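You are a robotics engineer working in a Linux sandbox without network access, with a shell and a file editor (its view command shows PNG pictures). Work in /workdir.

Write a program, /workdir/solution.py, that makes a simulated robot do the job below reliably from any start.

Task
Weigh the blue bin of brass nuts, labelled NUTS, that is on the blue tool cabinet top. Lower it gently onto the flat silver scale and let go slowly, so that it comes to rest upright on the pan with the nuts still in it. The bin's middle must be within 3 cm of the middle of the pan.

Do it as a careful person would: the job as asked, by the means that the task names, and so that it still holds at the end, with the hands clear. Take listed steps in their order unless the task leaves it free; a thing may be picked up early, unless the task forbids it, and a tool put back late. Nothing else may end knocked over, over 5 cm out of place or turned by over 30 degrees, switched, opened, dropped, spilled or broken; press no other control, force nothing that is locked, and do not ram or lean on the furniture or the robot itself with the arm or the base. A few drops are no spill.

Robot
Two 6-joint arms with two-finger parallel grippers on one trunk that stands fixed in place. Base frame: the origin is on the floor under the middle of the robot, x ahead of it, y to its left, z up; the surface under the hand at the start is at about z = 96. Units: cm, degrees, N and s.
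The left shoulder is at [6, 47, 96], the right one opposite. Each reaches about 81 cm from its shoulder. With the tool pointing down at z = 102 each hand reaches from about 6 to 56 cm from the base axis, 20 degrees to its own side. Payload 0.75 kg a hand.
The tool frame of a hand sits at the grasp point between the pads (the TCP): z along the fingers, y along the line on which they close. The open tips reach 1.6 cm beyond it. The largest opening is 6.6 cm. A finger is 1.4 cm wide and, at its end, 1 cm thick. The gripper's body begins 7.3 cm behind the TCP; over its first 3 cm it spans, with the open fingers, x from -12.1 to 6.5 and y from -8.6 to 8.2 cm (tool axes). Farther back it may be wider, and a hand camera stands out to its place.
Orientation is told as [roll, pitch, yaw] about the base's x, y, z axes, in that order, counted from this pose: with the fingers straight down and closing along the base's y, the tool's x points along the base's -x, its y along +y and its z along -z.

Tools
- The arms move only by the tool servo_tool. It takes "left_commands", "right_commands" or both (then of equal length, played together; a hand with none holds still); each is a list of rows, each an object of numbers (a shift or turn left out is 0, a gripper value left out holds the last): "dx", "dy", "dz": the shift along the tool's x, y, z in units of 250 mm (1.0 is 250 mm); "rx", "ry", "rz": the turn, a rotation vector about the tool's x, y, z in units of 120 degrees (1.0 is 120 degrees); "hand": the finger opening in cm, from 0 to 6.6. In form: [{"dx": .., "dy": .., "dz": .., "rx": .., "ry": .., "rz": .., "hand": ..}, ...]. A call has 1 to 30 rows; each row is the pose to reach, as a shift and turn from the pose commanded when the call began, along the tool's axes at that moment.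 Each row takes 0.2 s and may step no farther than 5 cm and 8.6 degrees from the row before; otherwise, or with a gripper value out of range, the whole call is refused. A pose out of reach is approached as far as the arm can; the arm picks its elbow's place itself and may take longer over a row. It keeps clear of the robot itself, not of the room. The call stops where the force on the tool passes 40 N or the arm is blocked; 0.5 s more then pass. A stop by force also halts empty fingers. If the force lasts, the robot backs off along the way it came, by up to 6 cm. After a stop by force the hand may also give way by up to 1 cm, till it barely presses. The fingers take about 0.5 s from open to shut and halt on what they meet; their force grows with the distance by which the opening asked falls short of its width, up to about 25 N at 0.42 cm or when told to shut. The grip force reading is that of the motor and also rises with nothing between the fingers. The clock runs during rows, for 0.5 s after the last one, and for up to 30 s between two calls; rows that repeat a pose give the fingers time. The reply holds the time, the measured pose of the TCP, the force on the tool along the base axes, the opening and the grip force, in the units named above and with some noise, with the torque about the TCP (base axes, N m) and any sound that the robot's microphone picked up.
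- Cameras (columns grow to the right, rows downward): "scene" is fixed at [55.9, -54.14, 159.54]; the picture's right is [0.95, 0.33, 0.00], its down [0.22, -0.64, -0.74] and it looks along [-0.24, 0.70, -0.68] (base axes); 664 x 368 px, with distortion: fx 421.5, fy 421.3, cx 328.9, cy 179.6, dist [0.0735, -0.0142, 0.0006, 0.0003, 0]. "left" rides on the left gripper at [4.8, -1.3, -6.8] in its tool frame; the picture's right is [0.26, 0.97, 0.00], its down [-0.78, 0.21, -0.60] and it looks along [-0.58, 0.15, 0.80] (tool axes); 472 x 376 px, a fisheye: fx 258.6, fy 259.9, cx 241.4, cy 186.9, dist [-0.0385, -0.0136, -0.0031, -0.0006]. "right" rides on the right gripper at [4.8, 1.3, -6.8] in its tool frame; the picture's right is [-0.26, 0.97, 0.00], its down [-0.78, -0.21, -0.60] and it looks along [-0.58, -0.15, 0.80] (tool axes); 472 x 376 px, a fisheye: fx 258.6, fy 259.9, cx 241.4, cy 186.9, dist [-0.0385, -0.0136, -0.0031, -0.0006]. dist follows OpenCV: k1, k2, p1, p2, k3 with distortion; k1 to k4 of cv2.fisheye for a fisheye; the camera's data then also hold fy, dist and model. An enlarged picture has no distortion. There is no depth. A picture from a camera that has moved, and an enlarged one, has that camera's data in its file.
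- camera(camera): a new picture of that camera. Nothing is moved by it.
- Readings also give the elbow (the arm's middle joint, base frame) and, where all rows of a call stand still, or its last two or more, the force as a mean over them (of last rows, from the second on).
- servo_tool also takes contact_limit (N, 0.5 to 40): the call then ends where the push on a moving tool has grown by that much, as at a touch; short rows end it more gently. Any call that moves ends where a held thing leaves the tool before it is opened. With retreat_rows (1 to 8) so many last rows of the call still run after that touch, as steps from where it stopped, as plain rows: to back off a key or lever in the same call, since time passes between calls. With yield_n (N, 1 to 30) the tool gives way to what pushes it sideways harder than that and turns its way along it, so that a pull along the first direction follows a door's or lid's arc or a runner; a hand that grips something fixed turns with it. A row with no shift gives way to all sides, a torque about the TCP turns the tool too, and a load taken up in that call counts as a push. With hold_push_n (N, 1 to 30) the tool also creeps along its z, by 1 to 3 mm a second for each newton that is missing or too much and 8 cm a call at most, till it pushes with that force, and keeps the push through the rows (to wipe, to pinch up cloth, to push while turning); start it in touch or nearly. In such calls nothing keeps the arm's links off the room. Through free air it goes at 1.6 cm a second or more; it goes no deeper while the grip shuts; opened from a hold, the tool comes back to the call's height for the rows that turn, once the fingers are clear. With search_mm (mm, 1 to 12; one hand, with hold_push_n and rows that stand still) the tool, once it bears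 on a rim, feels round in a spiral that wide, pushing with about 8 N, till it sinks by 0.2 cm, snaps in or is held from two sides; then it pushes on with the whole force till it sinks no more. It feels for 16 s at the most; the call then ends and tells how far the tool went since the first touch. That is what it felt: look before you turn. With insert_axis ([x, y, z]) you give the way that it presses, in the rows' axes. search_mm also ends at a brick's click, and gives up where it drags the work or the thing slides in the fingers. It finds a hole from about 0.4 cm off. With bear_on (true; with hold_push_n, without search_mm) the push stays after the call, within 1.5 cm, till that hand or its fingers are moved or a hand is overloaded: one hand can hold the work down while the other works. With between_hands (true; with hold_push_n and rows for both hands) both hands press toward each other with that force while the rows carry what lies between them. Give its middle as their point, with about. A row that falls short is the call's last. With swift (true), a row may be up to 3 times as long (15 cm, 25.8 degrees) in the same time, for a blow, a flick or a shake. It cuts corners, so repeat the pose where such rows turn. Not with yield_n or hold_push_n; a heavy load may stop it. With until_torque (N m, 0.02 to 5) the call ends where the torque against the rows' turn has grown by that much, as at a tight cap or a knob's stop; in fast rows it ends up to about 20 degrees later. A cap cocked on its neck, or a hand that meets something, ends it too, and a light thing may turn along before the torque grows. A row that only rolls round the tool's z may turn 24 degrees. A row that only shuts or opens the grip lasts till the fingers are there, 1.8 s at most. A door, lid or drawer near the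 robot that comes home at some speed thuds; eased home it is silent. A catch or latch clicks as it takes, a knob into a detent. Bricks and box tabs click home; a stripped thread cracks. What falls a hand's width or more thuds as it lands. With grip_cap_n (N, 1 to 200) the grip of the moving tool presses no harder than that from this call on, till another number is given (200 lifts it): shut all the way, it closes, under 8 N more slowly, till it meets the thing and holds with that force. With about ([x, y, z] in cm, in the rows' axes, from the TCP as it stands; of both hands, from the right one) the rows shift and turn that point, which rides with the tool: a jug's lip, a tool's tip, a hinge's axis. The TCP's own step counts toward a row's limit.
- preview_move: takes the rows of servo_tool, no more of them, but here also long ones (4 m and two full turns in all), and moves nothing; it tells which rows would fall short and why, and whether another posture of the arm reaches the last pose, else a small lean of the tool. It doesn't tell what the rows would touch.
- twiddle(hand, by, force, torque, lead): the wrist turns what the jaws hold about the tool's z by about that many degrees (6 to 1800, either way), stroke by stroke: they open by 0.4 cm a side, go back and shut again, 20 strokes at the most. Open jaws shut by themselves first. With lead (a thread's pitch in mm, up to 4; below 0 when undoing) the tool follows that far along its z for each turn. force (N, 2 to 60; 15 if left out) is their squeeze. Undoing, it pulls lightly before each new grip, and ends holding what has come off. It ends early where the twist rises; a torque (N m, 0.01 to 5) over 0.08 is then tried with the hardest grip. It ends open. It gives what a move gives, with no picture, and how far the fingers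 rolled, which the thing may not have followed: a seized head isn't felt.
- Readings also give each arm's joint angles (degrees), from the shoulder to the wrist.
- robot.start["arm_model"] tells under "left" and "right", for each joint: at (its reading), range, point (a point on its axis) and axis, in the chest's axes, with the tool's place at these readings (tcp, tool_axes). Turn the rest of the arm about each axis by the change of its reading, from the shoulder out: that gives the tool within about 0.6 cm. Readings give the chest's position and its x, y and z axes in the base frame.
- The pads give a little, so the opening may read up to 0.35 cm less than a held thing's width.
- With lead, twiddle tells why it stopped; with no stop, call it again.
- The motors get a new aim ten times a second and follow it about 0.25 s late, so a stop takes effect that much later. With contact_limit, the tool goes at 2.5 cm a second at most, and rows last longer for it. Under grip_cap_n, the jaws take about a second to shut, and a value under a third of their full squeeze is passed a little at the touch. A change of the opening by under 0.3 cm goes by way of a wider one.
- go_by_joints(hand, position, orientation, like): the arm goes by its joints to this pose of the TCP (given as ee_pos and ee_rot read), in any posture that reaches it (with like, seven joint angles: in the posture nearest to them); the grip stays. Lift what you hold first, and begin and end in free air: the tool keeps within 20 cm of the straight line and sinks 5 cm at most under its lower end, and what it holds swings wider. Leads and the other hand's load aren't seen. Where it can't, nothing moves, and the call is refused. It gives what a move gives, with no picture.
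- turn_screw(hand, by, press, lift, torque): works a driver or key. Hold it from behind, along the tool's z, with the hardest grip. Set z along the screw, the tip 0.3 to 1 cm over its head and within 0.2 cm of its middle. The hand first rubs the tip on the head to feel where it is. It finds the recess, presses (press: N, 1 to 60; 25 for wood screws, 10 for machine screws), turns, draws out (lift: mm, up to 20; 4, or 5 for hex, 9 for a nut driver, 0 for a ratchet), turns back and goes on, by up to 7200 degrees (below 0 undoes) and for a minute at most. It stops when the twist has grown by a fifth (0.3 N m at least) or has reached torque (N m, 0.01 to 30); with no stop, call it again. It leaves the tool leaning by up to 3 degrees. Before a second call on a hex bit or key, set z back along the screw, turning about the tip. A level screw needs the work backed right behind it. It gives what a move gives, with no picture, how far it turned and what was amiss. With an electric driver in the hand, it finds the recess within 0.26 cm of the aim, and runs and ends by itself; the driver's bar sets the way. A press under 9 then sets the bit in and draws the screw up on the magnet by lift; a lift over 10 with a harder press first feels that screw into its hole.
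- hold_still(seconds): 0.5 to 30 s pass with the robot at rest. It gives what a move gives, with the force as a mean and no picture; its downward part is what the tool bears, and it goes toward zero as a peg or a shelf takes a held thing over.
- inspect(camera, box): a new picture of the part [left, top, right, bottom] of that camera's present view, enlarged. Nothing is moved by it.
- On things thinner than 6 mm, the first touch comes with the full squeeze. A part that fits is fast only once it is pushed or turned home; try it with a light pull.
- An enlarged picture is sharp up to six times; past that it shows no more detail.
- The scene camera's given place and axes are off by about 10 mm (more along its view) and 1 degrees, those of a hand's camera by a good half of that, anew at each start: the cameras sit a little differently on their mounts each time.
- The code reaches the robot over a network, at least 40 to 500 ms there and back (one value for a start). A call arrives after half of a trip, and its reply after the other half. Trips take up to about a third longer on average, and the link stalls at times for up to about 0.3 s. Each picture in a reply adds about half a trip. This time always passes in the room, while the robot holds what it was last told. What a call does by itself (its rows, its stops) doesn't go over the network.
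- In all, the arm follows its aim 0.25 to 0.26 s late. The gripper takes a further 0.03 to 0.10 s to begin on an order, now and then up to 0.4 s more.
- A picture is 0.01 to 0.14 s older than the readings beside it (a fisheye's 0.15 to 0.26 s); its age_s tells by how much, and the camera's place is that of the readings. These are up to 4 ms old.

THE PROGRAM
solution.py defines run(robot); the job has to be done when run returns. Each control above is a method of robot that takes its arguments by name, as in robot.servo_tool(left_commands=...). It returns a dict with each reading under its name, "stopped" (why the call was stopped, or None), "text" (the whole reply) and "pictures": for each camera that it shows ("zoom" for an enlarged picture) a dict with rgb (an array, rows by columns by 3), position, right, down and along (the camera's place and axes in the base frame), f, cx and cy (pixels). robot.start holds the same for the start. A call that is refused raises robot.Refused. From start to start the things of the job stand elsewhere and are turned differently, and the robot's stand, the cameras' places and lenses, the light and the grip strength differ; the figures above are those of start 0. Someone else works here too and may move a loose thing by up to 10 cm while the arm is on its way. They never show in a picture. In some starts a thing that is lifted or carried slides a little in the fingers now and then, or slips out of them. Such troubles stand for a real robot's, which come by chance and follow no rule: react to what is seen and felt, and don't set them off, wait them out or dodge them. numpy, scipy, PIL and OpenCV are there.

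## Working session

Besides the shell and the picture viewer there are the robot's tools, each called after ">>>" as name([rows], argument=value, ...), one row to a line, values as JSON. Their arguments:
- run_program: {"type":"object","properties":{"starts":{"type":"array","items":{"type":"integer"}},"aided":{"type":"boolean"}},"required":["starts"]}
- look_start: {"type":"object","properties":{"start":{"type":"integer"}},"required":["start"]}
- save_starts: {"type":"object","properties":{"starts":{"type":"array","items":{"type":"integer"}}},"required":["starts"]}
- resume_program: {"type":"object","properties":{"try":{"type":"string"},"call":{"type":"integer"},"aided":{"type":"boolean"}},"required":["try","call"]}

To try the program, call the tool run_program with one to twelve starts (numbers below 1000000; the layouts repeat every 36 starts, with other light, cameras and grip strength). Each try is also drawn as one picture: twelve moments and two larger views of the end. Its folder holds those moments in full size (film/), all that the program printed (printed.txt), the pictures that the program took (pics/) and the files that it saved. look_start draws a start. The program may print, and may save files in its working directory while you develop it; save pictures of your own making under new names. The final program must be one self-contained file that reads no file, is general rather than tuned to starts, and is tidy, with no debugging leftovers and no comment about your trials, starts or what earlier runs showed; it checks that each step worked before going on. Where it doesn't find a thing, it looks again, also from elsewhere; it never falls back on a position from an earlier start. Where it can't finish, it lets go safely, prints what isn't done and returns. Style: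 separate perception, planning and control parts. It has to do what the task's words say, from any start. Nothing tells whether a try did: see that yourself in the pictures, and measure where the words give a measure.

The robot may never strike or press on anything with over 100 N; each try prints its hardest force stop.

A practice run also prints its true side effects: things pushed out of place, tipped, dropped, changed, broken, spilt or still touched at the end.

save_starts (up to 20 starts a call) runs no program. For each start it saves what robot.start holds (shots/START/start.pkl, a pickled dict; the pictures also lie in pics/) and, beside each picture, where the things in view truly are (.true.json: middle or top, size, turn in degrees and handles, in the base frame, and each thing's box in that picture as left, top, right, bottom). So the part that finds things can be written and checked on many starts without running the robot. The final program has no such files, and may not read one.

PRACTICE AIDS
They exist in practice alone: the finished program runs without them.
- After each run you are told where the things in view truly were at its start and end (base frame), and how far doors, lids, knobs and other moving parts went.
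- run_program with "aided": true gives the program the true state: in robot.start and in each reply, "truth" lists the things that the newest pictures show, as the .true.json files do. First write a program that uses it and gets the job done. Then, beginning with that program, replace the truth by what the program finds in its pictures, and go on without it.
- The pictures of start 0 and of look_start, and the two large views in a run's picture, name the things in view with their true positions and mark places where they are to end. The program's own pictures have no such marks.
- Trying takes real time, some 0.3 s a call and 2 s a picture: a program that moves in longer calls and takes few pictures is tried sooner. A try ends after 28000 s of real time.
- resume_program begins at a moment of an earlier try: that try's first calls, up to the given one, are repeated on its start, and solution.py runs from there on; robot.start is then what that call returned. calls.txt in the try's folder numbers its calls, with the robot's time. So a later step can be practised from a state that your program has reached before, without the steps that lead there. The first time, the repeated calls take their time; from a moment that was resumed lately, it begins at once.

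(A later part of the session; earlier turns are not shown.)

>>> run_program(starts=[36,37,38,39,40,41,43,45,50,51,54,62], aided=true)

```text
start 36: the program ran to its end; ended at 206 s after 119 calls; force stops 0; side effects: none; picture: runs/014_start36/film.png
truly, at the start (base frame, cm): blue parts bin middle [39.0, 18.5, 100.4], turned -90.0 degrees; kitchen scale pan top [41.8, -14.4, 97.8], turned -90.0 degrees; kitchen scale tare button middle [31.4, -19.9, 97.9], slid to -0.0 (shut 0.0, open 0.2); kitchen scale middle [40.0, -14.4, 96.9], turned -90.0 degrees; measuring jug middle [38.0, 54.0, 97.2], turned -70.0 degrees; brass thumb nut middle [31.4, 16.2, 97.2], turned -80.0 degrees; top blue tool cabinet drawer middle [38.1, -7.0, 84.1], slid to 0.0 (shut 0.0, open 37.5); brass thumb nut middle [35.0, 19.4, 97.2], turned -85.0 degrees; rubber stamp middle [50.0, -27.4, 99.9], turned -80.0 degrees; brass thumb nut middle [39.1, 21.2, 97.2], turned -96.0 degrees; blue polishing cloth middle [50.3, 75.3, 90.1]; scrap tin middle [62.0, -11.4, 99.0], turned -90.0 degrees; paint brush middle [39.0, 36.0, 90.8], turned -10.0 degrees; ink pad middle [62.0, -26.4, 96.8], turned -90.0 degrees; lid middle [64.0, 57.5, 100.6], turned -90.0 degrees; marker pen middle [60.0, 18.6, 96.9], turned -78.0 degrees
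truly, at the end (base frame, cm): blue parts bin middle [42.5, -12.7, 102.2], turned -105.0 degrees; kitchen scale pan top [41.8, -14.4, 97.8], turned -90.0 degrees; lid middle [62.0, 40.0, 116.0], turned -90.0 degrees; distilled water jug middle [62.0, 40.0, 103.4], turned -90.0 degrees; paint brush middle [39.0, 36.0, 90.8], turned -10.0 degrees; measuring jug middle [38.0, 54.0, 97.2], turned -70.0 degrees; marker pen middle [60.0, 18.6, 96.9], turned -78.0 degrees; lid middle [64.0, 57.5, 100.6], turned -90.0 degrees; kitchen scale tare button middle [31.4, -19.9, 97.9], slid to -0.0 (shut 0.0, open 0.2); brass thumb nut middle [35.6, -11.3, 99.0], turned -95.0 degrees; parts wash tub middle [64.0, 57.5, 95.4], turned -90.0 degrees; brass thumb nut middle [39.3, -8.9, 99.0], turned -98.0 degrees
truly, parts that move: kitchen scale tare button slides from 0 (shut) to 2 (open) mm: -0 at the start, -0 to -0 on the way, -0 at the end; top blue tool cabinet drawer slides from 0 (shut) to 375 (open) mm: 0 at the start, 0 to 0 on the way, 0 at the end; second blue tool cabinet drawer slides from 0 (shut) to 375 (open) mm: 0 at the start, 0 to 0 on the way, 0 at the end
case drop 14
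Setback: the bin has slipped out.
The bin stands on the pan with its nuts, and the hands are clear.

start 37: the program ran to its end; ended at 186 s after 118 calls; force stops 0; side effects: none; picture: runs/014_start37/film.png
truly, at the start (base frame, cm): blue parts bin middle [39.5, 29.8, 100.4], turned -90.0 degrees; kitchen scale pan top [41.8, -5.6, 97.8], turned -90.0 degrees; brass thumb nut middle [31.9, 27.5, 97.2], turned -80.0 degrees; brass thumb nut middle [35.5, 30.7, 97.2], turned -85.0 degrees; brass thumb nut middle [39.6, 32.5, 97.2], turned -96.0 degrees; kitchen scale middle [40.0, -5.6, 96.9], turned -90.0 degrees; top blue tool cabinet drawer middle [38.1, 8.0, 84.1], slid to 0.0 (shut 0.0, open 37.5); kitchen scale tare button middle [31.4, -11.1, 97.9], slid to -0.0 (shut 0.0, open 0.2); marker pen middle [60.0, 27.4, 96.9], turned -78.0 degrees; rubber stamp middle [50.0, -18.6, 99.9], turned -80.0 degrees; paint brush middle [39.0, 51.0, 90.8], turned -10.0 degrees; scrap tin middle [62.0, -2.6, 99.0], turned -90.0 degrees
truly, at the end (base frame, cm): blue parts bin middle [42.2, -4.5, 102.2], turned -105.0 degrees; kitchen scale pan top [41.8, -5.6, 97.8], turned -90.0 degrees; brass thumb nut middle [39.0, -1.0, 99.0], turned -100.0 degrees; brass thumb nut middle [43.5, 0.6, 99.0], turned -103.0 degrees; brass thumb nut middle [34.7, -4.3, 99.0], turned -96.0 degrees; kitchen scale tare button middle [31.4, -11.1, 97.9], slid to -0.0 (shut 0.0, open 0.2); kitchen scale middle [40.0, -5.6, 96.9], turned -90.0 degrees; marker pen middle [60.0, 27.4, 96.9], turned -78.0 degrees; top blue tool cabinet drawer middle [38.1, 8.0, 84.1], slid to 0.0 (shut 0.0, open 37.5); scrap tin middle [62.0, -2.6, 99.0], turned -90.0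 degrees
truly, parts that move: top blue tool cabinet drawer slides from 0 (shut) to 375 (open) mm: 0 at the start, 0 to 0 on the way, 0 at the end; kitchen scale tare button slides from 0 (shut) to 2 (open) mm: -0 at the start, -0 to -0 on the way, -0 at the end; second blue tool cabinet drawer slides from 0 (shut) to 375 (open) mm: 0 at the start, 0 to 0 on the way, 0 at the end
case drop 8
Setback: the bin has slipped out.
The bin stands on the pan with its nuts, and the hands are clear.

start 38: the program ran to its end; ended at 201 s after 120 calls; force stops 0; side effects: none; picture: runs/014_start38/film.png
truly, at the start (base frame, cm): blue parts bin middle [40.2, 14.4, 100.4], turned -90.0 degrees; kitchen scale pan top [41.8, -17.4, 97.8], turned -90.0 degrees; brass thumb nut middle [32.6, 12.1, 97.2], turned -80.0 degrees; kitchen scale tare button middle [31.4, -22.9, 97.9], slid to -0.0 (shut 0.0, open 0.2); brass thumb nut middle [36.2, 15.3, 97.2], turned -85.0 degrees; kitchen scale middle [40.0, -17.4, 96.9], turned -90.0 degrees; brass thumb nut middle [40.3, 17.1, 97.2], turned -96.0 degrees; top blue tool cabinet drawer middle [38.1, -2.0, 84.1], slid to 0.0 (shut 0.0, open 37.5); rubber stamp middle [50.0, -30.4, 99.9], turned -80.0 degrees; marker pen middle [60.0, 15.6, 96.9], turned -78.0 degrees; scrap tin middle [62.0, -14.4, 99.0], turned -90.0 degrees; paint brush middle [39.0, 41.0, 90.8], turned -10.0 degrees; ink pad middle [62.0, -29.4, 96.8], turned -90.0 degrees
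truly, at the end (base frame, cm): blue parts bin middle [42.1, -16.3, 102.2], turned -105.0 degrees; kitchen scale pan top [41.8, -17.4, 97.8], turned -90.0 degrees; kitchen scale tare button middle [31.4, -22.9, 97.9], slid to -0.0 (shut 0.0, open 0.2); brass thumb nut middle [34.9, -15.3, 99.0], turned -95.0 degrees; brass thumb nut middle [38.9, -13.4, 99.0], turned -104.0 degrees; kitchen scale middle [40.0, -17.4, 96.9], turned -90.0 degrees
truly, parts that move: kitchen scale tare button slides from 0 (shut) to 2 (open) mm: -0 at the start, -0 to -0 on the way, -0 at the end; top blue tool cabinet drawer slides from 0 (shut) to 375 (open) mm: 0 at the start, 0 to 0 on the way, 0 at the end; second blue tool cabinet drawer slides from 0 (shut) to 375 (open) mm: 0 at the start, 0 to 0 on the way, 0 at the end
case drop 16
Setback: the bin has slipped out.
The bin stands on the pan with its nuts, and the hands are clear.

start 39: the program ran to its end; ended at 105 s after 74 calls; force stops 0; side effects: none; picture: runs/014_start39/film.png
truly, at the start (base frame, cm): blue parts bin middle [43.8, 32.0, 100.4], turned -90.0 degrees; kitchen scale pan top [41.8, 13.3, 97.8], turned -90.0 degrees; brass thumb nut middle [36.2, 29.7, 97.2], turned -80.0 degrees; brass thumb nut middle [39.8, 32.9, 97.2], turned -85.0 degrees; brass thumb nut middle [43.9, 34.7, 97.2], turned -96.0 degrees; kitchen scale middle [40.0, 13.3, 96.9], turned -90.0 degrees; kitchen scale tare button middle [31.4, 7.8, 97.9], slid to -0.0 (shut 0.0, open 0.2); top blue tool cabinet drawer middle [38.1, 28.0, 84.1], slid to 0.0 (shut 0.0, open 37.5); marker pen middle [60.0, 46.3, 96.9], turned -78.0 degrees; scrap tin middle [62.0, 16.3, 99.0], turned -90.0 degrees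; rubber stamp middle [50.0, 0.3, 99.9], turned -80.0 degrees; paint brush middle [39.0, 71.0, 90.8], turned -10.0 degrees
truly, at the end (base frame, cm): blue parts bin middle [42.2, 14.6, 102.2], turned -105.0 degrees; kitchen scale pan top [41.9, 13.4, 97.8], turned -89.0 degrees; marker pen middle [60.0, 46.3, 96.9], turned -78.0 degrees; brass thumb nut middle [43.1, 18.1, 99.0], turned -112.0 degrees; brass thumb nut middle [38.8, 17.1, 99.0], turned -100.0 degrees; kitchen scale middle [40.1, 13.3, 96.9], turned -89.0 degrees; scrap tin middle [62.0, 16.3, 99.0], turned -90.0 degrees; kitchen scale tare button middle [31.5, 7.7, 97.9], slid to -0.0 (shut 0.0, open 0.2); rubber stamp middle [50.0, 0.3, 99.9], turned -80.0 degrees; top blue tool cabinet drawer middle [38.1, 28.0, 84.1], slid to 0.0 (shut 0.0, open 37.5)
truly, parts that move: kitchen scale tare button slides from 0 (shut) to 2 (open) mm: -0 at the start, -0 to -0 on the way, -0 at the end; top blue tool cabinet drawer slides from 0 (shut) to 375 (open) mm: 0 at the start, 0 to 0 on the way, 0 at the end; second blue tool cabinet drawer slides from 0 (shut) to 375 (open) mm: 0 at the start, 0 to 0 on the way, 0 at the end
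case slide 16
The bin stands on the pan with its nuts, and the hands are clear.

start 40: the program ran to its end; ended at 94 s after 62 calls; force stops 0; side effects: none; picture: runs/014_start40/film.png
truly, at the start (base frame, cm): blue parts bin middle [48.8, 15.7, 100.4], turned -90.0 degrees; kitchen scale pan top [51.8, -7.2, 97.8], turned -90.0 degrees; kitchen scale tare button middle [41.4, -12.7, 97.9], slid to -0.0 (shut 0.0, open 0.2); kitchen scale middle [50.0, -7.2, 96.9], turned -90.0 degrees; measuring jug middle [48.0, 69.0, 97.2], turned -70.0 degrees; brass thumb nut middle [44.8, 16.6, 97.2], turned -85.0 degrees; rubber stamp middle [60.0, -20.2, 99.9], turned -80.0 degrees; paint brush middle [49.0, 51.0, 90.8], turned -10.0 degrees; top blue tool cabinet drawer middle [48.1, 8.0, 84.1], slid to 0.0 (shut 0.0, open 37.5)
truly, at the end (base frame, cm): blue parts bin middle [52.5, -5.7, 102.2], turned -105.0 degrees; kitchen scale pan top [51.8, -7.2, 97.8], turned -90.0 degrees; kitchen scale tare button middle [41.4, -12.7, 97.9], slid to -0.0 (shut 0.0, open 0.2); brass thumb nut middle [44.6, -5.9, 99.0], turned -95.0 degrees; rubber stamp middle [60.0, -20.2, 99.9], turned -80.0 degrees; brass thumb nut middle [48.8, -3.8, 99.0], turned -100.0 degrees; kitchen scale middle [50.0, -7.2, 96.9], turned -90.0 degrees; brass thumb nut middle [53.2, -3.1, 99.0], turned -111.0 degrees
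truly, parts that move: kitchen scale tare button slides from 0 (shut) to 2 (open) mm: -0 at the start, -0 to -0 on the way, -0 at the end; top blue tool cabinet drawer slides from 0 (shut) to 375 (open) mm: 0 at the start, 0 to 0 on the way, 0 at the end; second blue tool cabinet drawer slides from 0 (shut) to 375 (open) mm: 0 at the start, 0 to 0 on the way, 0 at the end
case slide 3
The bin stands on the pan with its nuts, and the hands are clear.

start 41: the program ran to its end; ended at 321 s after 192 calls; force stops 0; side effects: none; picture: runs/014_start41/film.png
truly, at the start (base frame, cm): blue parts bin middle [42.4, 13.7, 100.4], turned -90.0 degrees; kitchen scale pan top [41.8, -13.8, 97.8], turned -90.0 degrees; kitchen scale tare button middle [31.4, -19.3, 97.9], slid to -0.0 (shut 0.0, open 0.2); kitchen scale middle [40.0, -13.8, 96.9], turned -90.0 degrees; measuring jug middle [38.0, 54.0, 97.2], turned -70.0 degrees; brass thumb nut middle [34.8, 11.4, 97.2], turned -80.0 degrees; brass thumb nut middle [38.4, 14.6, 97.2], turned -85.0 degrees; top blue tool cabinet drawer middle [38.1, -7.0, 84.1], slid to 0.0 (shut 0.0, open 37.5); rubber stamp middle [50.0, -26.8, 99.9], turned -80.0 degrees; brass thumb nut middle [42.5, 16.4, 97.2], turned -96.0 degrees; blue polishing cloth middle [50.3, 75.3, 90.1]; scrap tin middle [62.0, -10.8, 99.0], turned -90.0 degrees; paint brush middle [39.0, 36.0, 90.8], turned -10.0 degrees; ink pad middle [62.0, -25.8, 96.8], turned -90.0 degrees; lid middle [64.0, 57.5, 100.6], turned -90.0 degrees; parts wash tub middle [64.0, 57.5, 95.4], turned -90.0 degrees
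truly, at the end (base frame, cm): blue parts bin middle [41.9, -11.8, 102.2], turned -104.0 degrees; kitchen scale pan top [41.8, -13.8, 97.8], turned -90.0 degrees; distilled water jug middle [62.0, 40.0, 103.4], turned -90.0 degrees; measuring jug middle [38.0, 54.0, 97.2], turned -70.0 degrees; paint brush middle [39.0, 36.0, 90.8], turned -10.0 degrees; lid middle [64.0, 57.5, 100.6], turned -90.0 degrees; marker pen middle [60.0, 19.2, 96.9], turned -78.0 degrees; parts wash tub middle [64.0, 57.5, 95.4], turned -90.0 degrees; kitchen scale tare button middle [31.4, -19.3, 97.9], slid to -0.0 (shut 0.0, open 0.2)
truly, parts that move: kitchen scale tare button slides from 0 (shut) to 2 (open) mm: -0 at the start, -0 to -0 on the way, -0 at the end; top blue tool cabinet drawer slides from 0 (shut) to 375 (open) mm: 0 at the start, 0 to 0 on the way, 0 at the end; second blue tool cabinet drawer slides from 0 (shut) to 375 (open) mm: 0 at the start, 0 to 0 on the way, 0 at the end
case spoof (-6, 7)
Setback: the bin has been moved.
Setback: the bin has slid too far in the fingers.
Setback: the bin has slid too far in the fingers.
The bin stands on the pan with its nuts, and the hands are clear.

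start 43: the program crashed; ended at 150 s after 90 calls; force stops 0; side effects: binb1 is still touched; picture: runs/014_start43/film.png
truly, at the start (base frame, cm): blue parts bin middle [44.6, 13.2, 100.4], turned -90.0 degrees; kitchen scale pan top [41.8, -21.4, 97.8], turned -90.0 degrees; kitchen scale tare button middle [31.4, -26.9, 97.9], slid to -0.0 (shut 0.0, open 0.2); measuring jug middle [38.0, 49.0, 97.2], turned -70.0 degrees; kitchen scale middle [40.0, -21.4, 96.9], turned -90.0 degrees; brass thumb nut middle [37.0, 10.9, 97.2], turned -80.0 degrees; top blue tool cabinet drawer middle [38.1, -12.0, 84.1], slid to 0.0 (shut 0.0, open 37.5); blue polishing cloth middle [50.3, 70.3, 90.1]; rubber stamp middle [50.0, -34.4, 99.9], turned -80.0 degrees; lid middle [64.0, 52.5, 100.6], turned -90.0 degrees; scrap tin middle [62.0, -18.4, 99.0], turned -90.0 degrees; paint brush middle [39.0, 31.0, 90.8], turned -10.0 degrees; desk lamp middle [52.1, 90.0, 112.8], turned -90.0 degrees; parts wash tub middle [64.0, 52.5, 95.4], turned -90.0 degrees; lid middle [62.0, 35.0, 116.0], turned -90.0 degrees; desk lamp switch middle [59.3, 85.3, 92.2], slid to -0.0 (shut 0.0, open 0.2)
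truly, at the end (base frame, cm): blue parts bin middle [44.6, 23.0, 102.2], turned -90.0 degrees; kitchen scale pan top [41.8, -21.4, 97.8], turned -90.0 degrees; brass thumb nut middle [36.9, 20.8, 99.1], turned -80.0 degrees; brass thumb nut middle [40.5, 23.9, 99.1], turned -85.0 degrees; brass thumb nut middle [44.6, 25.7, 99.1], turned -96.0 degrees; paint brush middle [39.0, 31.0, 90.8], turned -10.0 degrees; measuring jug middle [38.0, 49.0, 97.2], turned -70.0 degrees; kitchen scale tare button middle [31.4, -26.9, 97.9], slid to -0.0 (shut 0.0, open 0.2); marker pen middle [60.0, 11.6, 96.9], turned -78.0 degrees; distilled water jug middle [62.1, 35.0, 103.4], turned -89.0 degrees; kitchen scale middle [40.0, -21.4, 96.9], turned -90.0 degrees; lid middle [62.1, 35.0, 116.0], turned -89.0 degrees; rubber stamp middle [50.0, -34.4, 99.9], turned -80.0 degrees; top blue tool cabinet drawer middle [38.1, -12.0, 84.1], slid to 0.0 (shut 0.0, open 37.5); ink pad middle [62.0, -33.4, 96.8], turned -90.0 degrees; lid middle [64.0, 52.5, 100.6], turned -90.0 degrees
truly, parts that move: kitchen scale tare button slides from 0 (shut) to 2 (open) mm: -0 at the start, -0 to -0 on the way, -0 at the end; top blue tool cabinet drawer slides from 0 (shut) to 375 (open) mm: 0 at the start, 0 to 0 on the way, 0 at the end; desk lamp switch slides from 0 (shut) to 2 (open) mm: -0 at the start, -0 to -0 on the way, -0 at the end; second blue tool cabinet drawer slides from 0 (shut) to 375 (open) mm: 0 at the start, 0 to 0 on the way, 0 at the end
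case move (0, 10, 0)
Traceback (most recent call last):
  File "solution.py", line 1126, in run
    job.grasp(arm, carry); job.convey(arm, carry); job.set_down(arm, carry)
                                                   ~~~~~~~~~~~~^^^^^^^^^^^^
  File "solution.py", line 1068, in g
    try: return f(self, *a, **k)
                ~^^^^^^^^^^^^^^^
  File "solution.py", line 948, in set_down
    raise Setback("the bin could not be seated at its goal")
<run_path>.Setback: the bin could not be seated at its goal

start 45: the program crashed; ended at 147 s after 91 calls; force stops 0; side effects: binb1 is still touched; picture: runs/014_start45/film.png
truly, at the start (base frame, cm): blue parts bin middle [43.6, 4.9, 100.4], turned -90.0 degrees; kitchen scale pan top [41.8, -31.1, 97.8], turned -90.0 degrees; kitchen scale tare button middle [31.4, -36.6, 97.9], slid to -0.0 (shut 0.0, open 0.2); kitchen scale middle [40.0, -31.1, 96.9], turned -90.0 degrees; measuring jug middle [38.0, 44.0, 97.2], turned -70.0 degrees; rubber stamp middle [50.0, -44.1, 99.9], turned -80.0 degrees; ink pad middle [62.0, -43.1, 96.8], turned -90.0 degrees; scrap tin middle [62.0, -28.1, 99.0], turned -90.0 degrees; paint brush middle [39.0, 26.0, 90.8], turned -10.0 degrees; top blue tool cabinet drawer middle [38.1, -17.0, 84.1], slid to 0.0 (shut 0.0, open 37.5); lid middle [64.0, 47.5, 100.6], turned -90.0 degrees; blue polishing cloth middle [50.3, 65.3, 90.1]; distilled water jug middle [62.0, 30.0, 103.4], turned -90.0 degrees; parts wash tub middle [64.0, 47.5, 95.4], turned -90.0 degrees; brass thumb nut middle [36.0, 2.6, 97.2], turned -80.0 degrees
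truly, at the end (base frame, cm): blue parts bin middle [40.4, 13.3, 101.5], turned -70.0 degrees; kitchen scale pan top [41.8, -31.1, 97.8], turned -90.0 degrees; brass thumb nut middle [34.0, 8.7, 98.4], turned -60.0 degrees; brass thumb nut middle [36.3, 13.3, 98.4], turned -61.0 degrees; brass thumb nut middle [39.7, 15.9, 98.4], turned -78.0 degrees; paint brush middle [39.0, 26.0, 90.8], turned -10.0 degrees; kitchen scale tare button middle [31.4, -36.6, 97.9], slid to -0.0 (shut 0.0, open 0.2); marker pen middle [60.0, 1.9, 96.9], turned -78.0 degrees; kitchen scale middle [40.0, -31.1, 96.9], turned -90.0 degrees; top blue tool cabinet drawer middle [38.1, -17.0, 84.1], slid to 0.0 (shut 0.0, open 37.5); measuring jug middle [38.0, 44.0, 97.2], turned -70.0 degrees; rubber stamp middle [50.0, -44.1, 99.9], turned -80.0 degrees; distilled water jug middle [62.0, 30.0, 103.4], turned -90.0 degrees; lid middle [62.0, 30.0, 116.0], turned -90.0 degrees; second blue tool cabinet drawer middle [38.1, -17.0, 69.4], slid to 0.0 (shut 0.0, open 37.5)
truly, parts that move: kitchen scale tare button slides from 0 (shut) to 2 (open) mm: -0 at the start, -0 to -0 on the way, -0 at the end; top blue tool cabinet drawer slides from 0 (shut) to 375 (open) mm: 0 at the start, 0 to 0 on the way, 0 at the end; second blue tool cabinet drawer slides from 0 (shut) to 375 (open) mm: 0 at the start, 0 to 0 on the way, 0 at the end
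case move (-3, 9, 20)
Traceback (most recent call last):
  File "solution.py", line 1126, in run
    job.grasp(arm, carry); job.convey(arm, carry); job.set_down(arm, carry)
                                                   ~~~~~~~~~~~~^^^^^^^^^^^^
  File "solution.py", line 1068, in g
    try: return f(self, *a, **k)
                ~^^^^^^^^^^^^^^^
  File "solution.py", line 948, in set_down
    raise Setback("the bin could not be seated at its goal")
<run_path>.Setback: the bin could not be seated at its goal

start 50: the program crashed; ended at 149 s after 93 calls; force stops 0; side effects: pen was pushed out of place; binb1 is still touched; picture: runs/014_start50/film.png
truly, at the start (base frame, cm): blue parts bin middle [42.7, 38.8, 100.4], turned -90.0 degrees; kitchen scale pan top [41.8, 3.0, 97.8], turned -90.0 degrees; brass thumb nut middle [35.1, 36.5, 97.2], turned -80.0 degrees; brass thumb nut middle [38.7, 39.7, 97.2], turned -85.0 degrees; brass thumb nut middle [42.8, 41.5, 97.2], turned -96.0 degrees; marker pen middle [60.0, 36.0, 96.9], turned -78.0 degrees; paint brush middle [39.0, 61.0, 90.8], turned -10.0 degrees; top blue tool cabinet drawer middle [38.1, 18.0, 84.1], slid to 0.0 (shut 0.0, open 37.5); kitchen scale middle [40.0, 3.0, 96.9], turned -90.0 degrees; kitchen scale tare button middle [31.4, -2.5, 97.9], slid to -0.0 (shut 0.0, open 0.2); distilled water jug middle [62.0, 65.0, 103.4], turned -90.0 degrees; scrap tin middle [62.0, 6.0, 99.0], turned -90.0 degrees
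truly, at the end (base frame, cm): blue parts bin middle [47.4, 41.9, 102.3], turned -116.0 degrees; kitchen scale pan top [41.8, 3.0, 97.8], turned -90.0 degrees; brass thumb nut middle [48.6, 44.5, 99.3], turned -123.0 degrees; paint brush middle [39.0, 61.0, 90.8], turned -10.0 degrees; marker pen middle [60.4, 36.1, 96.8], turned -81.0 degrees; distilled water jug middle [62.0, 65.0, 103.4], turned -90.0 degrees; lid middle [62.0, 65.0, 116.0], turned -90.0 degrees; measuring jug middle [38.0, 79.0, 97.2], turned -70.0 degrees; top blue tool cabinet drawer middle [38.1, 18.0, 84.1], slid to 0.0 (shut 0.0, open 37.5); kitchen scale tare button middle [31.4, -2.5, 97.9], slid to -0.0 (shut 0.0, open 0.2); lid middle [64.0, 82.5, 100.6], turned -90.0 degrees
truly, parts that move: top blue tool cabinet drawer slides from 0 (shut) to 375 (open) mm: 0 at the start, 0 to 0 on the way, 0 at the end; kitchen scale tare button slides from 0 (shut) to 2 (open) mm: -0 at the start, -0 to -0 on the way, -0 at the end; second blue tool cabinet drawer slides from 0 (shut) to 375 (open) mm: 0 at the start, 0 to 0 on the way, 0 at the end
case move (5, 3, -25)
Traceback (most recent call last):
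  File "solution.py", line 1126, in run
    job.grasp(arm, carry); job.convey(arm, carry); job.set_down(arm, carry)
                                                   ~~~~~~~~~~~~^^^^^^^^^^^^
  File "solution.py", line 1068, in g
    try: return f(self, *a, **k)
                ~^^^^^^^^^^^^^^^
  File "solution.py", line 948, in set_down
    raise Setback("the bin could not be seated at its goal")
<run_path>.Setback: the bin could not be seated at its goal

start 51: the program ran to its end; ended at 133 s after 81 calls; force stops 0; side effects: none; picture: runs/014_start51/film.png
truly, at the start (base frame, cm): blue parts bin middle [46.0, 34.0, 100.4], turned -90.0 degrees; kitchen scale pan top [46.8, -2.0, 97.8], turned -90.0 degrees; brass thumb nut middle [38.4, 31.7, 97.2], turned -80.0 degrees; brass thumb nut middle [42.0, 34.9, 97.2], turned -85.0 degrees; brass thumb nut middle [46.1, 36.7, 97.2], turned -96.0 degrees; kitchen scale middle [45.0, -2.0, 96.9], turned -90.0 degrees; kitchen scale tare button middle [36.4, -7.5, 97.9], slid to -0.0 (shut 0.0, open 0.2); top blue tool cabinet drawer middle [43.1, 13.0, 84.1], slid to 0.0 (shut 0.0, open 37.5); marker pen middle [65.0, 31.0, 96.9], turned -78.0 degrees; rubber stamp middle [55.0, -15.0, 99.9], turned -80.0 degrees
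truly, at the end (base frame, cm): blue parts bin middle [47.2, -0.9, 102.2], turned -105.0 degrees; kitchen scale pan top [46.8, -2.0, 97.8], turned -90.0 degrees
truly, parts that move: kitchen scale tare button slides from 0 (shut) to 2 (open) mm: -0 at the start, -0 to -0 on the way, -0 at the end; top blue tool cabinet drawer slides from 0 (shut) to 375 (open) mm: 0 at the start, 0 to 0 on the way, 0 at the end; second blue tool cabinet drawer slides from 0 (shut) to 375 (open) mm: 0 at the start, 0 to 0 on the way, 0 at the end
case scale (16, 5, -6)
The bin stands on the pan with its nuts, and the hands are clear.

start 54: the program ran to its end; ended at 146 s after 81 calls; force stops 0; side effects: none; picture: runs/014_start54/film.png
truly, at the start (base frame, cm): blue parts bin middle [48.7, 6.2, 100.4], turned -90.0 degrees; kitchen scale pan top [46.8, -24.2, 97.8], turned -90.0 degrees; kitchen scale tare button middle [36.4, -29.7, 97.9], slid to -0.0 (shut 0.0, open 0.2); kitchen scale middle [45.0, -24.2, 96.9], turned -90.0 degrees; measuring jug middle [43.0, 44.0, 97.2], turned -70.0 degrees; brass thumb nut middle [41.1, 3.9, 97.2], turned -80.0 degrees; top blue tool cabinet drawer middle [43.1, -17.0, 84.1], slid to 0.0 (shut 0.0, open 37.5); rubber stamp middle [55.0, -37.2, 99.9], turned -80.0 degrees; blue polishing cloth middle [55.3, 65.3, 90.1]; brass thumb nut middle [44.7, 7.1, 97.2], turned -85.0 degrees; scrap tin middle [67.0, -21.2, 99.0], turned -90.0 degrees; desk lamp middle [57.1, 85.0, 112.8], turned -90.0 degrees; ink pad middle [67.0, -36.2, 96.8], turned -90.0 degrees; lid middle [69.0, 47.5, 100.6], turned -90.0 degrees; paint brush middle [44.0, 26.0, 90.8], turned -10.0 degrees
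truly, at the end (base frame, cm): blue parts bin middle [47.4, -22.4, 102.2], turned -104.0 degrees; kitchen scale pan top [46.8, -24.2, 97.8], turned -90.0 degrees; kitchen scale tare button middle [36.4, -29.7, 97.9], slid to -0.0 (shut 0.0, open 0.2); brass thumb nut middle [39.5, -22.8, 99.0], turned -94.0 degrees; brass thumb nut middle [43.8, -20.6, 99.0], turned -99.0 degrees; kitchen scale middle [45.0, -24.2, 96.9], turned -90.0 degrees; rubber stamp middle [55.0, -37.2, 99.9], turned -80.0 degrees; brass thumb nut middle [48.2, -19.9, 99.0], turned -110.0 degrees; ink pad middle [67.0, -36.2, 96.8], turned -90.0 degrees
truly, parts that move: kitchen scale tare button slides from 0 (shut) to 2 (open) mm: -0 at the start, -0 to -0 on the way, -0 at the end; top blue tool cabinet drawer slides from 0 (shut) to 375 (open) mm: 0 at the start, 0 to 0 on the way, 0 at the end; second blue tool cabinet drawer slides from 0 (shut) to 375 (open) mm: 0 at the start, 0 to 0 on the way, 0 at the end
case spoof (5, -7)
Setback: the bin has been moved.
The bin stands on the pan with its nuts, and the hands are clear.

start 62: the program ran to its end; ended at 242 s after 130 calls; force stops 0; side effects: none; picture: runs/014_start62/film.png
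truly, at the start (base frame, cm): blue parts bin middle [55.7, -46.6, 100.4], turned -90.0 degrees; kitchen scale pan top [46.8, -63.9, 97.8], turned -90.0 degrees; kitchen scale tare button middle [36.4, -69.4, 97.9], slid to -0.0 (shut 0.0, open 0.2); desk lamp middle [57.1, 45.0, 112.8], turned -90.0 degrees; kitchen scale middle [45.0, -63.9, 96.9], turned -90.0 degrees; desk lamp switch middle [64.3, 40.3, 92.2], slid to -0.0 (shut 0.0, open 0.2); blue polishing cloth middle [55.3, 25.3, 90.1]
truly, at the end (base frame, cm): blue parts bin middle [47.6, -62.6, 102.2], turned -105.0 degrees; kitchen scale pan top [46.8, -64.0, 97.8], turned -90.0 degrees; measuring jug middle [43.0, 4.0, 97.2], turned -70.0 degrees; paint brush middle [44.0, -14.0, 90.8], turned -10.0 degrees; lid middle [67.0, -10.0, 116.0], turned -90.0 degrees; brass thumb nut middle [42.7, -60.4, 99.0], turned -101.0 degrees; brass thumb nut middle [38.5, -62.5, 99.0], turned -96.0 degrees; brass thumb nut middle [46.6, -59.6, 99.0], turned -112.0 degrees; kitchen scale middle [45.0, -63.9, 96.9], turned -90.0 degrees
truly, parts that move: kitchen scale tare button slides from 0 (shut) to 2 (open) mm: -0 at the start, -0 to -0 on the way, -0 at the end; desk lamp switch slides from 0 (shut) to 2 (open) mm: -0 at the start, -0 to -0 on the way, -0 at the end; top blue tool cabinet drawer slides from 0 (shut) to 375 (open) mm: 0 at the start, 0 to 0 on the way, 0 at the end; second blue tool cabinet drawer slides from 0 (shut) to 375 (open) mm: 0 at the start, 0 to 0 on the way, 0 at the end
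case drop 3
Setback: the bin has slipped out.
Setback: the right arm was stopped (stopped in row 4 (right hand): the held thing left the tool; the commanded pose is now the measured one).
The bin stands on the pan with its nuts, and the hands are clear.
```

```bash
cd /workdir; cat > dev/v.sh <<'E'
sed -E 's/ scale \[[^]]*\] [-0-9.]+//; s/ pan \(.*\)//; s/follow ok=True [0-9.]+s //; s/ free.*//; s/ F \[.*//; s/, /,/g; s/  +/ /g' runs/$1/log.txt | cut -c1-150
E
sh dev/v.sh 014_start41 | awk '/== convey/{c++} c>=1' | head -120; ls runs/014_start43
```

```text
== convey
 62.4 l n5 [31.37,13.62,103.03] [-0.4,-43.3,-85.9] w 0.28 32.3 T ([42.3,13.8,100.9],1,2,96.0) lag [-0. 0.1 2.1 -2.6 -2.1 -0.2]
 64.0 l n5 [31.18,13.76,105.13] [4.7,-44.8,-89.3] w 0.28 32.4 T ([42.2,13.9,103.7],1,2,98.8) lag [-0. 0.1 2.4 -2.8 -2.5 -0.5]
#6 bin [43.22 13.63 99.29] [-0.7 -1.9 0.6] sup [0.72 0.77] [0.93 0.99] ERR [ 0.08 -0.11 -0.01] 0.1 -0.0
 66.7 l n5 [31.12,11.58,106.69] [6.5,-45.7,-92.6] w 0.28 32.6 T ([42.2,11.4,105.5],-1,4,100.2) lag [ 0.1 -0.2 1.2 -1.8 -0.7 -0.5]
 68.4 l n5 [31.26,9.12,106.06] [4.2,-45.0,-92.6] w 0.28 32.9 T ([42.4,8.6,103.8],-2,2,98.9) lag [ 0. -0.2 1.2 -1.6 -0.8 -0.5]
 69.6 l n3 [31.13,8.09,106.09] [4.0,-44.8,-93.4] w 0.27 32.8 T ([42.5,7.8,100.6],-3,1,96.0) lag [ 0.1 -0.2 0.9 -1.3 -0.3 -0.4]
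#7 bin [43.19 7.67 96.39] [-0.2 -0. -4. ] sup [0.65 0.77] [0.93 0.73] ERR [-0.05 -0.01 0.19] -0.4 -0.8
 72.4 l n5 [31.35,7.65,108.31] [3.2,-44.4,-92.8] w 0.25 32.9 T ([42.8,7.5,102.6],-3,0,98.1) lag [-0.1 -0.2 1.2 -1.6 -0.8 -0.7]
 73.7 l n3 [30.97,7.24,109.1] [3.7,-44.1,-93.9] w 0.25 33.5 T ([42.5,7.0,103.5],-3,1,98.9) lag [ 0. -0.1 1.6 -2.1 -0.9 -0.3]
#8 bin [43.26 6.81 99.14] [ 0.4 -0.3 -3.7] sup [0.69 0.73] [0.93 0.51] ERR [ 0.01 -0.1 0.03] -0.1 -0.5
!! convey: the bin has slid too far in the fingers
== let_go
== touch_down
 76.5 l n5 [31.02,7.15,109.22] [4.1,-44.4,-94.3] w 0.24 32.8 T ([42.5,6.9,103.6],-3,1,99.0) lag [-0. 0. 1.1 -1.8 -0.7 -0.2]
 78.1 l n5 [31.05,7.17,108.82] [4.1,-44.4,-94.1] w 0.24 33.3 T ([42.5,6.9,103.2],-3,1,98.6) lag [-0.1 0. 1.1 -1.8 -0.7 -0.4]
 79.7 l n5 [30.98,7.14,108.66] [3.9,-44.6,-94.0] w 0.24 33.8 T ([42.4,6.9,103.0],-3,1,98.5) lag [-0. 0.1 0.8 -1.5 -0.7 -0.4]
 81.4 l n5 [30.88,7.22,108.14] [3.7,-44.4,-94.0] w 0.24 32.6 T ([42.3,6.9,102.5],-3,1,98.0) lag [ 0. 0. 0.9 -1.4 -0.8 -0.3]
 83.0 l n5 [30.95,7.29,107.84] [3.9,-44.0,-94.0] w 0.24 33.0 T ([42.4,7.1,102.2],-3,1,97.6) lag [ 0. -0. 0.8 -1.7 -0.6 -0.4]
 84.7 l n5 [30.86,7.2,107.63] [3.9,-44.4,-94.3] w 0.24 32.6 T ([42.3,6.9,102.0],-4,1,97.5) lag [ 0.1 0. 0.7 -1.3 -0.6 -0.1]
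 86.3 l n5 [30.96,7.3,107.24] [4.0,-44.4,-94.3] w 0.24 32.9 T ([42.4,7.0,101.6],-4,1,97.1) lag [ 0.1 -0. 0.6 -1.1 -0.4 -0. ]
 88.0 l n5 [31.09,7.34,106.7] [3.7,-44.1,-93.8] w 0.24 32.6 T ([42.5,7.1,101.1],-3,1,96.5) lag [-0. -0.1 0.8 -1.3 -0.5 -0.2]
 89.6 l n5 [31.05,7.33,106.42] [3.4,-43.9,-93.6] w 0.24 33.4 T ([42.4,7.1,100.7],-3,1,96.2) lag [-0.1 -0.1 0.7 -1.5 -0.7 -0.3]
 91.3 l n5 [31.09,7.23,106.17] [3.9,-44.2,-93.8] w 0.24 33.2 T ([42.5,7.0,100.6],-3,1,96.0) lag [-0.1 -0.1 0.5 -1.3 -0.5 -0.5]
 92.9 l n5 [31.09,7.08,106.1] [4.2,-44.8,-93.8] w 0.24 32.2 T ([42.5,6.8,100.5],-3,1,96.0) lag [-0.2 0.1 0.2 -0.6 -0.3 -0.8]
 94.6 l n5 [31.06,7.06,106.09] [4.6,-45.1,-94.2] w 0.25 33.0 T ([42.4,6.8,100.6],-3,1,96.0) lag [-0.2 0.1 -0.2 -0.3 -0. -0.7]
 96.2 l n5 [31.07,7.0,106.06] [5.1,-45.7,-94.4] w 0.26 33.2 T ([42.4,6.7,100.6],-3,1,96.0) lag [-0.2 0.1 -0.6 0.3 0.3 -0.8]
 98.1 l n6 [31.01,7.01,106.05] [4.9,-45.7,-94.2] w 0.24 33.2 T ([42.4,6.7,100.7],-3,2,96.0) lag [-0.1 0.1 0. 0.3 0.2 -0.9]
== release
 103.9 l n26 [30.9,7.21,105.56] [5.4,-44.3,-95.4] w 6.6 0.0 T ([42.2,6.7,100.4],-3,0,96.0) lag [-0. -0.1 0.5 -1.1 0.6 -0.1]
== withdraw
 105.6 l n5 [30.93,7.21,107.12] [4.1,-43.6,-94.4] w 6.6 0.0 T ([42.2,6.7,100.4],-3,0,96.0) lag [-0. -0.1 1.5 -1.8 -0.2 -0.1]
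 107.2 l n5 [30.98,7.09,109.05] [3.6,-43.5,-94.2] w 6.6 0.0 T ([42.2,6.7,100.4],-3,0,96.0) lag [-0.1 0.1 2. -2.3 -1. -0. ]
 108.8 l n5 [31.17,6.91,111.23] [4.5,-43.8,-94.6] w 6.6 0.0 T ([42.2,6.7,100.4],-3,0,96.0) lag [-0.4 0.3 2.4 -2.6 -1.2 -0.3]
 110.1 l n3 [30.88,7.12,112.49] [5.2,-44.2,-95.5] w 6.6 0.0 T ([42.2,6.7,100.4],-3,0,96.0) lag [-0.3 0.4 2.4 -2.7 -1.4 -0. ]
== survey
 114.5 l n19 [15.11,-2.99,124.01] [4.3,-48.2,-33.0] w 6.6 0.2 T ([42.2,6.7,100.4],-3,0,96.0) lag [ 0.3 0.4 1.1 -1.4 0.4 0. ]
#9 survey ok=True 3.3s bin [43.05 6.33 96. ] [ 0. 0. -3.9] sup [0.43 0.62 1. ] [0.31 0.93 0.7 ] ERR [ 0.13 -0.26 -0. ] -0.3 0.0
== survey
 126.1 l n25 [44.22,39.84,125.6] [-3.2,-59.7,-97.5] w 6.6 0.0 T ([42.2,6.7,100.4],-3,0,96.0) lag [-0.1 0.2 0.2 -0.7 -0.1 0. ]
 129.6 r n14 [13.63,-24.77,133.7] [-0.8,-39.1,50.7] w 6.58 0.2 T ([42.2,6.7,100.4],-3,0,96.0) lag [ 0.3 0.5 -0.1 -0.6 0.7 -0.1]
#10 survey ok=True 3.1s bin [43.02 6.54 96. ] [ 0. -0. -3.6] sup [0.88 0.99 1. ] [0.09 1. 0.7 ] ERR [ 0.09 -0.05 0. ] -0.0 0.0
== grasp right tilt 39 goal [ 42.74 -12.51 97.8 ] [ 0. -0. -15.6]
 138.2 r n21 [31.6,7.52,109.76] [-0.1,-38.2,86.2] w 6.58 0.0 T ([42.2,6.7,100.4],-3,0,96.0) lag [ 0.2 0.2 -0.3 -0.1 0.3 0.2]
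#11 bin [43.01 6.44 96. ] [ 0. 0. -3.4] sup [0.89 0.87] [0.12 0.49] ERR [ 0.09 -0.15 -0. ] 0.2 0.0
 141.1 r n5 [31.71,7.75,106.47] [0.6,-37.5,85.9] w 6.58 0.1 T ([42.2,6.7,100.4],-3,0,96.0) lag [ 0. -0.1 0.5 0.9 -0.3 0.1]
 142.7 r n5 [31.71,7.61,102.82] [0.7,-37.8,86.2] w 6.58 0.1 T ([42.2,6.7,100.4],-3,0,96.0) lag [-0.2 -0.3 1.6 1.5 -0.7 -0.1]
 143.8 r n2 [31.59,7.23,102.49] [0.1,-38.9,86.1] w 6.58 0.0 T ([42.2,6.7,100.4],-3,0,96.0) lag [-0.3 -0.2 1.7 1.6 -0.8 0.1]
#12 bin [43.03 6.44 96. ] [ 0. 0. -3.4] sup [0.68 0.83] [0.11 0.54] ERR [ 0.11 -0.15 -0. ] 0.1 0.0
== pinch
 149.6 r n20 [31.53,7.13,102.74] [-1.3,-39.1,87.9] w 0.37 28.6 T ([43.0,7.2,100.5],-1,0,96.0) lag [-0.3 -0.1 1.4 1.4 0.3 -0.8]
#13 bin [43.85 6.82 96. ] [ 0. 0. -0.3] sup [0.69 0.81] [0.05 0.54] ERR [ 0.12 -0.26 -0.1 ] 1.2 -1.0
== convey
 152.2 r n5 [30.73,7.46,103.64] [-2.2,-38.0,85.1] w 0.3 25.8 T ([42.1,6.1,101.0],-7,3,96.0) lag [-0.3 -0.1 2.8 2.5 -1.4 0.2]
 154.2 r n4 [30.47,7.47,106.44] [-5.6,-39.5,87.2] w 0.23 33.3 T ([42.1,6.0,100.4],-8,0,96.0) lag [-0.4 -0. 2.3 2.1 -1.1 0.4]
#14 bin [42.92 5.77 96.01] [ 0.5 -0. -8. ] sup [0.78 0.89] [0.09 0.51] ERR [ 0.09 -0.16 0.01] 0.5 0.5
!! convey: the bin has slid too far in the fingers
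== let_go
== touch_down
 156.7 r n5 [30.39,7.58,106.45] [-5.9,-39.8,87.4] w 0.23 32.5 T ([42.1,6.2,100.5],-8,0,96.0) lag [-0.3 -0.1 1.9 1.8 -0.8 0.4]
 158.4 r n5 [30.34,7.59,106.36] [-6.1,-40.2,87.5] w 0.23 33.3 T ([42.0,6.3,100.4],-8,0,96.0) lag [-0.2 -0.1 1.6 1.4 -0.7 0.4]
 160.0 r n5 [30.24,7.58,106.36] [-6.1,-40.5,87.9] w 0.23 32.6 T ([41.9,6.3,100.4],-7,0,96.0) lag [-0.1 -0.1 1.2 1.1 -0.6 0. ]
 161.7 r n5 [30.24,7.58,106.36] [-6.2,-40.7,87.9] w 0.23 32.9 T ([41.9,6.3,100.4],-7,0,96.0) lag [-0.1 -0.1 0.8 0.9 -0.6 0.1]
 163.3 r n5 [30.27,7.62,106.35] [-6.5,-41.3,88.0] w 0.23 33.5 T ([42.0,6.4,100.4],-7,0,96.0) lag [-0.2 -0.2 0.4 0.3 -0.3 0.2]
 165.0 r n5 [30.25,7.58,106.34] [-6.7,-41.8,88.2] w 0.23 33.1 T ([42.0,6.4,100.4],-7,0,96.0) lag [-0.2 -0.1 -0. -0.2 -0.1 0.1]
 166.6 r n5 [30.23,7.55,106.34] [-6.9,-42.3,88.3] w 0.23 33.1 T ([41.9,6.4,100.4],-7,0,96.0) lag [-0.1 -0.1 -0.4 -0.7 0. 0.2]
 169.1 r n9 [30.04,7.26,106.38] [-6.4,-41.1,88.1] w 0.23 33.5 T ([41.8,6.1,100.4],-7,0,96.0) lag [ 0.1 0.2 0.5 0.5 -0.4 0. ]
== release
 174.9 r n26 [30.09,7.3,106.61] [-7.0,-41.1,88.5] w 6.58 0.0 T ([41.8,6.0,100.4],-7,0,96.0) lag [0. 0.1 0.3 0.5 0.1 0. ]
== withdraw
 176.5 r n5 [30.08,7.3,109.19] [-7.2,-41.3,88.7] w 6.58 0.1 T ([41.8,6.0,100.4],-7,0,96.0) lag [ 0. 0.1 0.2 0.3 0.2 -0. ]
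 178.2 r n5 [30.09,7.24,112.29] [-7.2,-41.6,89.0] w 6.58 0.0 T ([41.8,6.0,100.4],-7,0,96.0) lag [ 0. 0.2 -0.4 -0.1 0.3 -0.4]
 179.4 r n3 [30.18,7.14,113.54] [-6.9,-41.3,88.2] w 6.58 0.1 T ([41.8,6.0,100.4],-7,0,96.0) lag [-0.1 0.4 -0.3 -0.3 0.2 -0.1]
== survey
 184.1 r n20 [13.77,-24.04,133.05] [-0.7,-38.7,50.5] w 6.58 0.1 T ([41.8,6.0,100.4],-7,0,96.0) lag [ 0.3 -0.2 0.4 0.5 0.6 -0.2]
#15 survey ok=True 2.8s bin [42.62 5.9 96. ] [ 0. -0. -7.2] sup [0.9 0.98 0.99] [0.14 1. 0.69] ERR [ 0.1 0.01 -0. ] 0.3 0.0
== grasp right tilt 39 goal [ 42.74 -12.51 97.8 ] [ 0. -0. -15.6]
 192.5 r n21 [31.37,6.86,110.13] [0.6,-39.1,81.9] w 6.58 0.1 T ([41.8,6.0,100.4],-7,0,96.0) lag [ 0. 0.3 -0.3 -0.1 0.3 0.3]
 193.5 r n2 [31.22,7.22,109.6] [0.5,-38.9,82.3] w 6.58 0.1 T ([41.8,6.0,100.4],-7,0,96.0) lag [-0.1 0.4 -0.4 -0. -0.1 0.5]
#16 bin [42.63 5.79 96. ] [ 0. 0. -6.9] sup [0.9 0.86] [0.08 0.45] ERR [ 0.11 -0.11 -0. ] 0.7 0.0
 196.3 r n5 [31.26,7.55,106.96] [0.0,-38.7,82.9] w 6.58 0.0 T ([41.8,6.0,100.4],-7,0,96.0) lag [-0.2 0.1 -0.2 0.2 0.1 0.2]
 197.9 r n5 [31.13,7.59,103.75] [0.2,-38.4,82.7] w 6.58 0.0 T ([41.8,6.0,100.4],-7,0,96.0) lag [-0.1 -0. 0.5 0.7 -0.1 0.2]
 199.2 r n3 [30.92,7.53,101.88] [0.6,-38.5,82.7] w 6.58 0.0 T ([41.8,6.0,100.4],-7,0,96.0) lag [ 0.1 -0.2 1.1 1.1 -0.6 -0.1]
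 200.2 r n2 [31.2,7.38,101.98] [0.2,-38.6,82.6] w 6.58 0.0 T ([41.8,6.0,100.4],-7,0,96.0) lag [ 0. -0.2 1.6 1.5 -0.8 -0. ]
 201.3 r n2 [31.21,7.33,102.39] [0.0,-39.0,82.7] w 6.58 0.0 T ([41.8,6.0,100.4],-7,0,96.0) lag [-0.1 -0.2 1.7 1.5 -0.8 0. ]
#17 bin [42.63 5.77 96. ] [ 0. 0. -6.8] sup [0.67 0.82] [0.07 0.53] ERR [ 0.11 -0.12 -0. ] 0.7 0.0
== pinch
 212.3 r n20 [31.25,7.09,102.53] [-0.7,-39.1,83.3] w 0.44 4.2 T ([42.7,6.1,100.4],-6,0,96.0) lag [-0.1 0.1 1.6 1.5 -0.3 -0.1]
#18 bin [43.52 5.85 96. ] [ 0. 0. -5.6] sup [0.71 0.81] [0.08 0.49] ERR [ 0.1 -0.13 -0. ] 1.0 0.0
== convey
 215.3 r n5 [30.5,7.38,103.68] [-2.0,-37.9,82.4] w 0.26 33.2 T ([41.8,5.5,101.0],-10,3,96.0) lag [-0.2 0.1 2.8 2.5 -1.7 0.4]
 216.8 r n4 [30.04,7.85,105.39] [-4.4,-38.9,84.1] w 0.26 32.9 T ([41.4,6.0,103.1],-10,1,98.4) lag [-0.2 -0.2 3. 2.7 -1.8 0.4]
#19 bin [42.2 5.67 98.59] [ 0.6 0.4 -10.2] sup [0.78 0.86] [0. 0.42] ERR [ 0.1 -0.28 -0.21] 0.3 -0.3
 219.1 r n3 [30.13,7.49,107.18] [-4.7,-38.8,87.3] w 0.26 33.1 T ([41.6,6.3,104.9],-7,1,100.2) lag [-0. -0.2 2.4 2.2 -1.7 0.4]
 220.2 r n2 [30.27,7.45,107.21] [-5.1,-38.7,87.7] w 0.26 33.0 T ([41.8,6.2,105.0],-7,1,100.4) lag [ 0.1 -0.1 1.7 1.7 -1.5 0.3]
 221.2 r n2 [30.32,7.44,107.22] [-5.2,-38.7,87.5] w 0.26 33.4 T ([41.8,6.1,105.0],-7,1,100.4) lag [ 0.1 -0.1 1. 1.3 -1.2 0.4]
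 222.2 r n2 [30.39,7.43,106.93] [-5.3,-38.8,87.6] w 0.26 32.9 T ([41.9,6.2,104.7],-7,1,100.2) lag [ 0. 0. 0.6 0.7 -0.8 0.5]
#20 bin [ 42.6 5.86 100.28] [-0.3 0.5 -7.9] sup [0.79 0.85] [0. 0.47] ERR [ 0.02 -0.11 -0.02] -0.3 -0.5
 225.0 r n5 [30.37,5.26,105.05] [-4.4,-37.2,86.3] w 0.26 33.0 T ([41.8,3.8,102.8],-8,1,98.0) lag [ 0.1 -0.3 2.2 2.2 -1.6 0.2]
 226.7 r n5 [30.45,2.91,106.02] [-4.7,-38.5,85.2] w 0.26 33.2 T ([41.9,1.3,103.8],-9,1,99.1) lag [ 0. -0.3 2.2 1.9 -2. 0.3]
 227.9 r n3 [30.5,1.88,106.58] [-5.8,-38.7,85.5] w 0.26 32.7 T ([41.9,0.2,104.5],-9,1,100.0) lag [ 0. -0.3 2. 1.9 -1.8 0.4]
#21 bin [ 42.63 -0.19 100.02] [ -0.4 0.1 -10.1] sup [0.7 0.86] [0. 0.32] ERR [ 0.08 -0.15 -0.08] -0.6 -0.6
 230.6 r n5 [30.64,-0.61,106.85] [-5.7,-39.1,84.4] w 0.26 32.9 T ([42.0,-2.5,104.8],-10,1,100.2) lag [-0.1 -0.3 1.6 1.6 -1.8 0.3]
 232.2 r n5 [30.58,-3.11,106.51] [-6.1,-38.8,83.5] w 0.26 33.1 T ([41.9,-5.2,104.5],-12,1,100.0) lag [ 0. -0.3 1.6 1.7 -1.6 0.1]
 233.3 r n2 [30.63,-3.8,106.4] [-5.7,-39.2,82.6] w 0.26 32.9 T ([41.9,-6.0,104.3],-12,1,99.8) lag [ 0. -0.2 1.6 1.4 -1.6 0.3]
#22 bin [42.58 -6.37 99.88] [ -0. 0.4 -13. ] sup [0.55 0.87] [0.03 0.26] ERR [ 0.11 -0.27 -0.12] -0.4 -0.6
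 236.0 r n5 [30.64,-6.5,106.51] [-5.5,-39.2,81.5] w 0.26 32.8 T ([41.9,-8.9,104.4],-13,1,99.8) lag [ 0.1 -0. 1.4 1.3 -1.9 0.1]
 237.7 r n5 [31.08,-8.88,106.5] [-6.2,-39.3,80.5] w 0.26 33.1 T ([42.3,-11.5,104.5],-15,1,99.9) lag [-0.1 -0.1 1.2 1.1 -1.7 0.1]
#23 bin [ 43.33 -11.56 100.32] [ 1.2 -1.6 -12.6] sup [0.69 0.5 ] [0.31 0.55] ERR [0.33 0.1 0.21] 3.0 1.0
 239.6 r n2 [31.01,-9.27,106.5] [-5.5,-38.9,77.9] w 0.26 32.9 T ([42.1,-12.4,104.4],-17,1,99.8) lag [-0.3 -0.1 1.1 0.9 -1.2 0.4]
#24 bin [ 43.23 -12.62 100.13] [ 0.6 -1.2 -14.8] sup [0.87 0.47] [0.31 0.58] ERR [ 0.49 -0.13 0.12] 2.8 0.3
== set_down
== touch_down
 242.6 r n5 [30.8,-9.22,106.47] [-4.6,-39.2,77.3] w 0.26 33.1 T ([41.9,-12.3,104.2],-17,2,99.5) lag [-0.1 -0.1 0.7 0.4 -1. 0.3]
 244.2 r n5 [30.69,-9.29,106.12] [-4.3,-39.0,77.1] w 0.26 32.2 T ([41.8,-12.4,103.9],-17,2,99.1) lag [-0. 0. 0.6 0.6 -1.2 0.3]
 245.8 r n5 [30.68,-9.33,105.94] [-4.1,-39.1,76.7] w 0.26 33.1 T ([41.7,-12.4,103.7],-17,2,98.9) lag [ 0.1 0.2 0.4 0.3 -0.8 0.4]
 247.5 r n5 [30.7,-9.32,105.98] [-3.5,-39.4,76.4] w 0.26 33.0 T ([41.7,-12.4,103.6],-17,2,98.6) lag [ 0.2 0.3 -0. -0.3 -0.7 0.3]
 249.1 r n5 [30.77,-9.27,105.87] [-3.7,-39.6,76.5] w 0.26 33.1 T ([41.8,-12.4,103.5],-17,2,98.6) lag [ 0.1 0.2 -0.3 -0.5 -0.5 0.3]
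 250.8 r n5 [30.79,-9.27,105.55] [-3.9,-39.6,76.7] w 0.26 32.8 T ([41.8,-12.4,103.2],-17,2,98.3) lag [ 0.1 0.2 -0.4 -0.5 -0.4 0.3]
 252.4 r n5 [30.8,-9.25,105.03] [-3.5,-39.0,76.4] w 0.26 33.0 T ([41.8,-12.4,102.7],-17,2,97.8) lag [ 0.1 0.3 -0.3 -0.4 -0.3 0.3]
calls.txt
film
film.png
pics
printed.txt
solution.py
```

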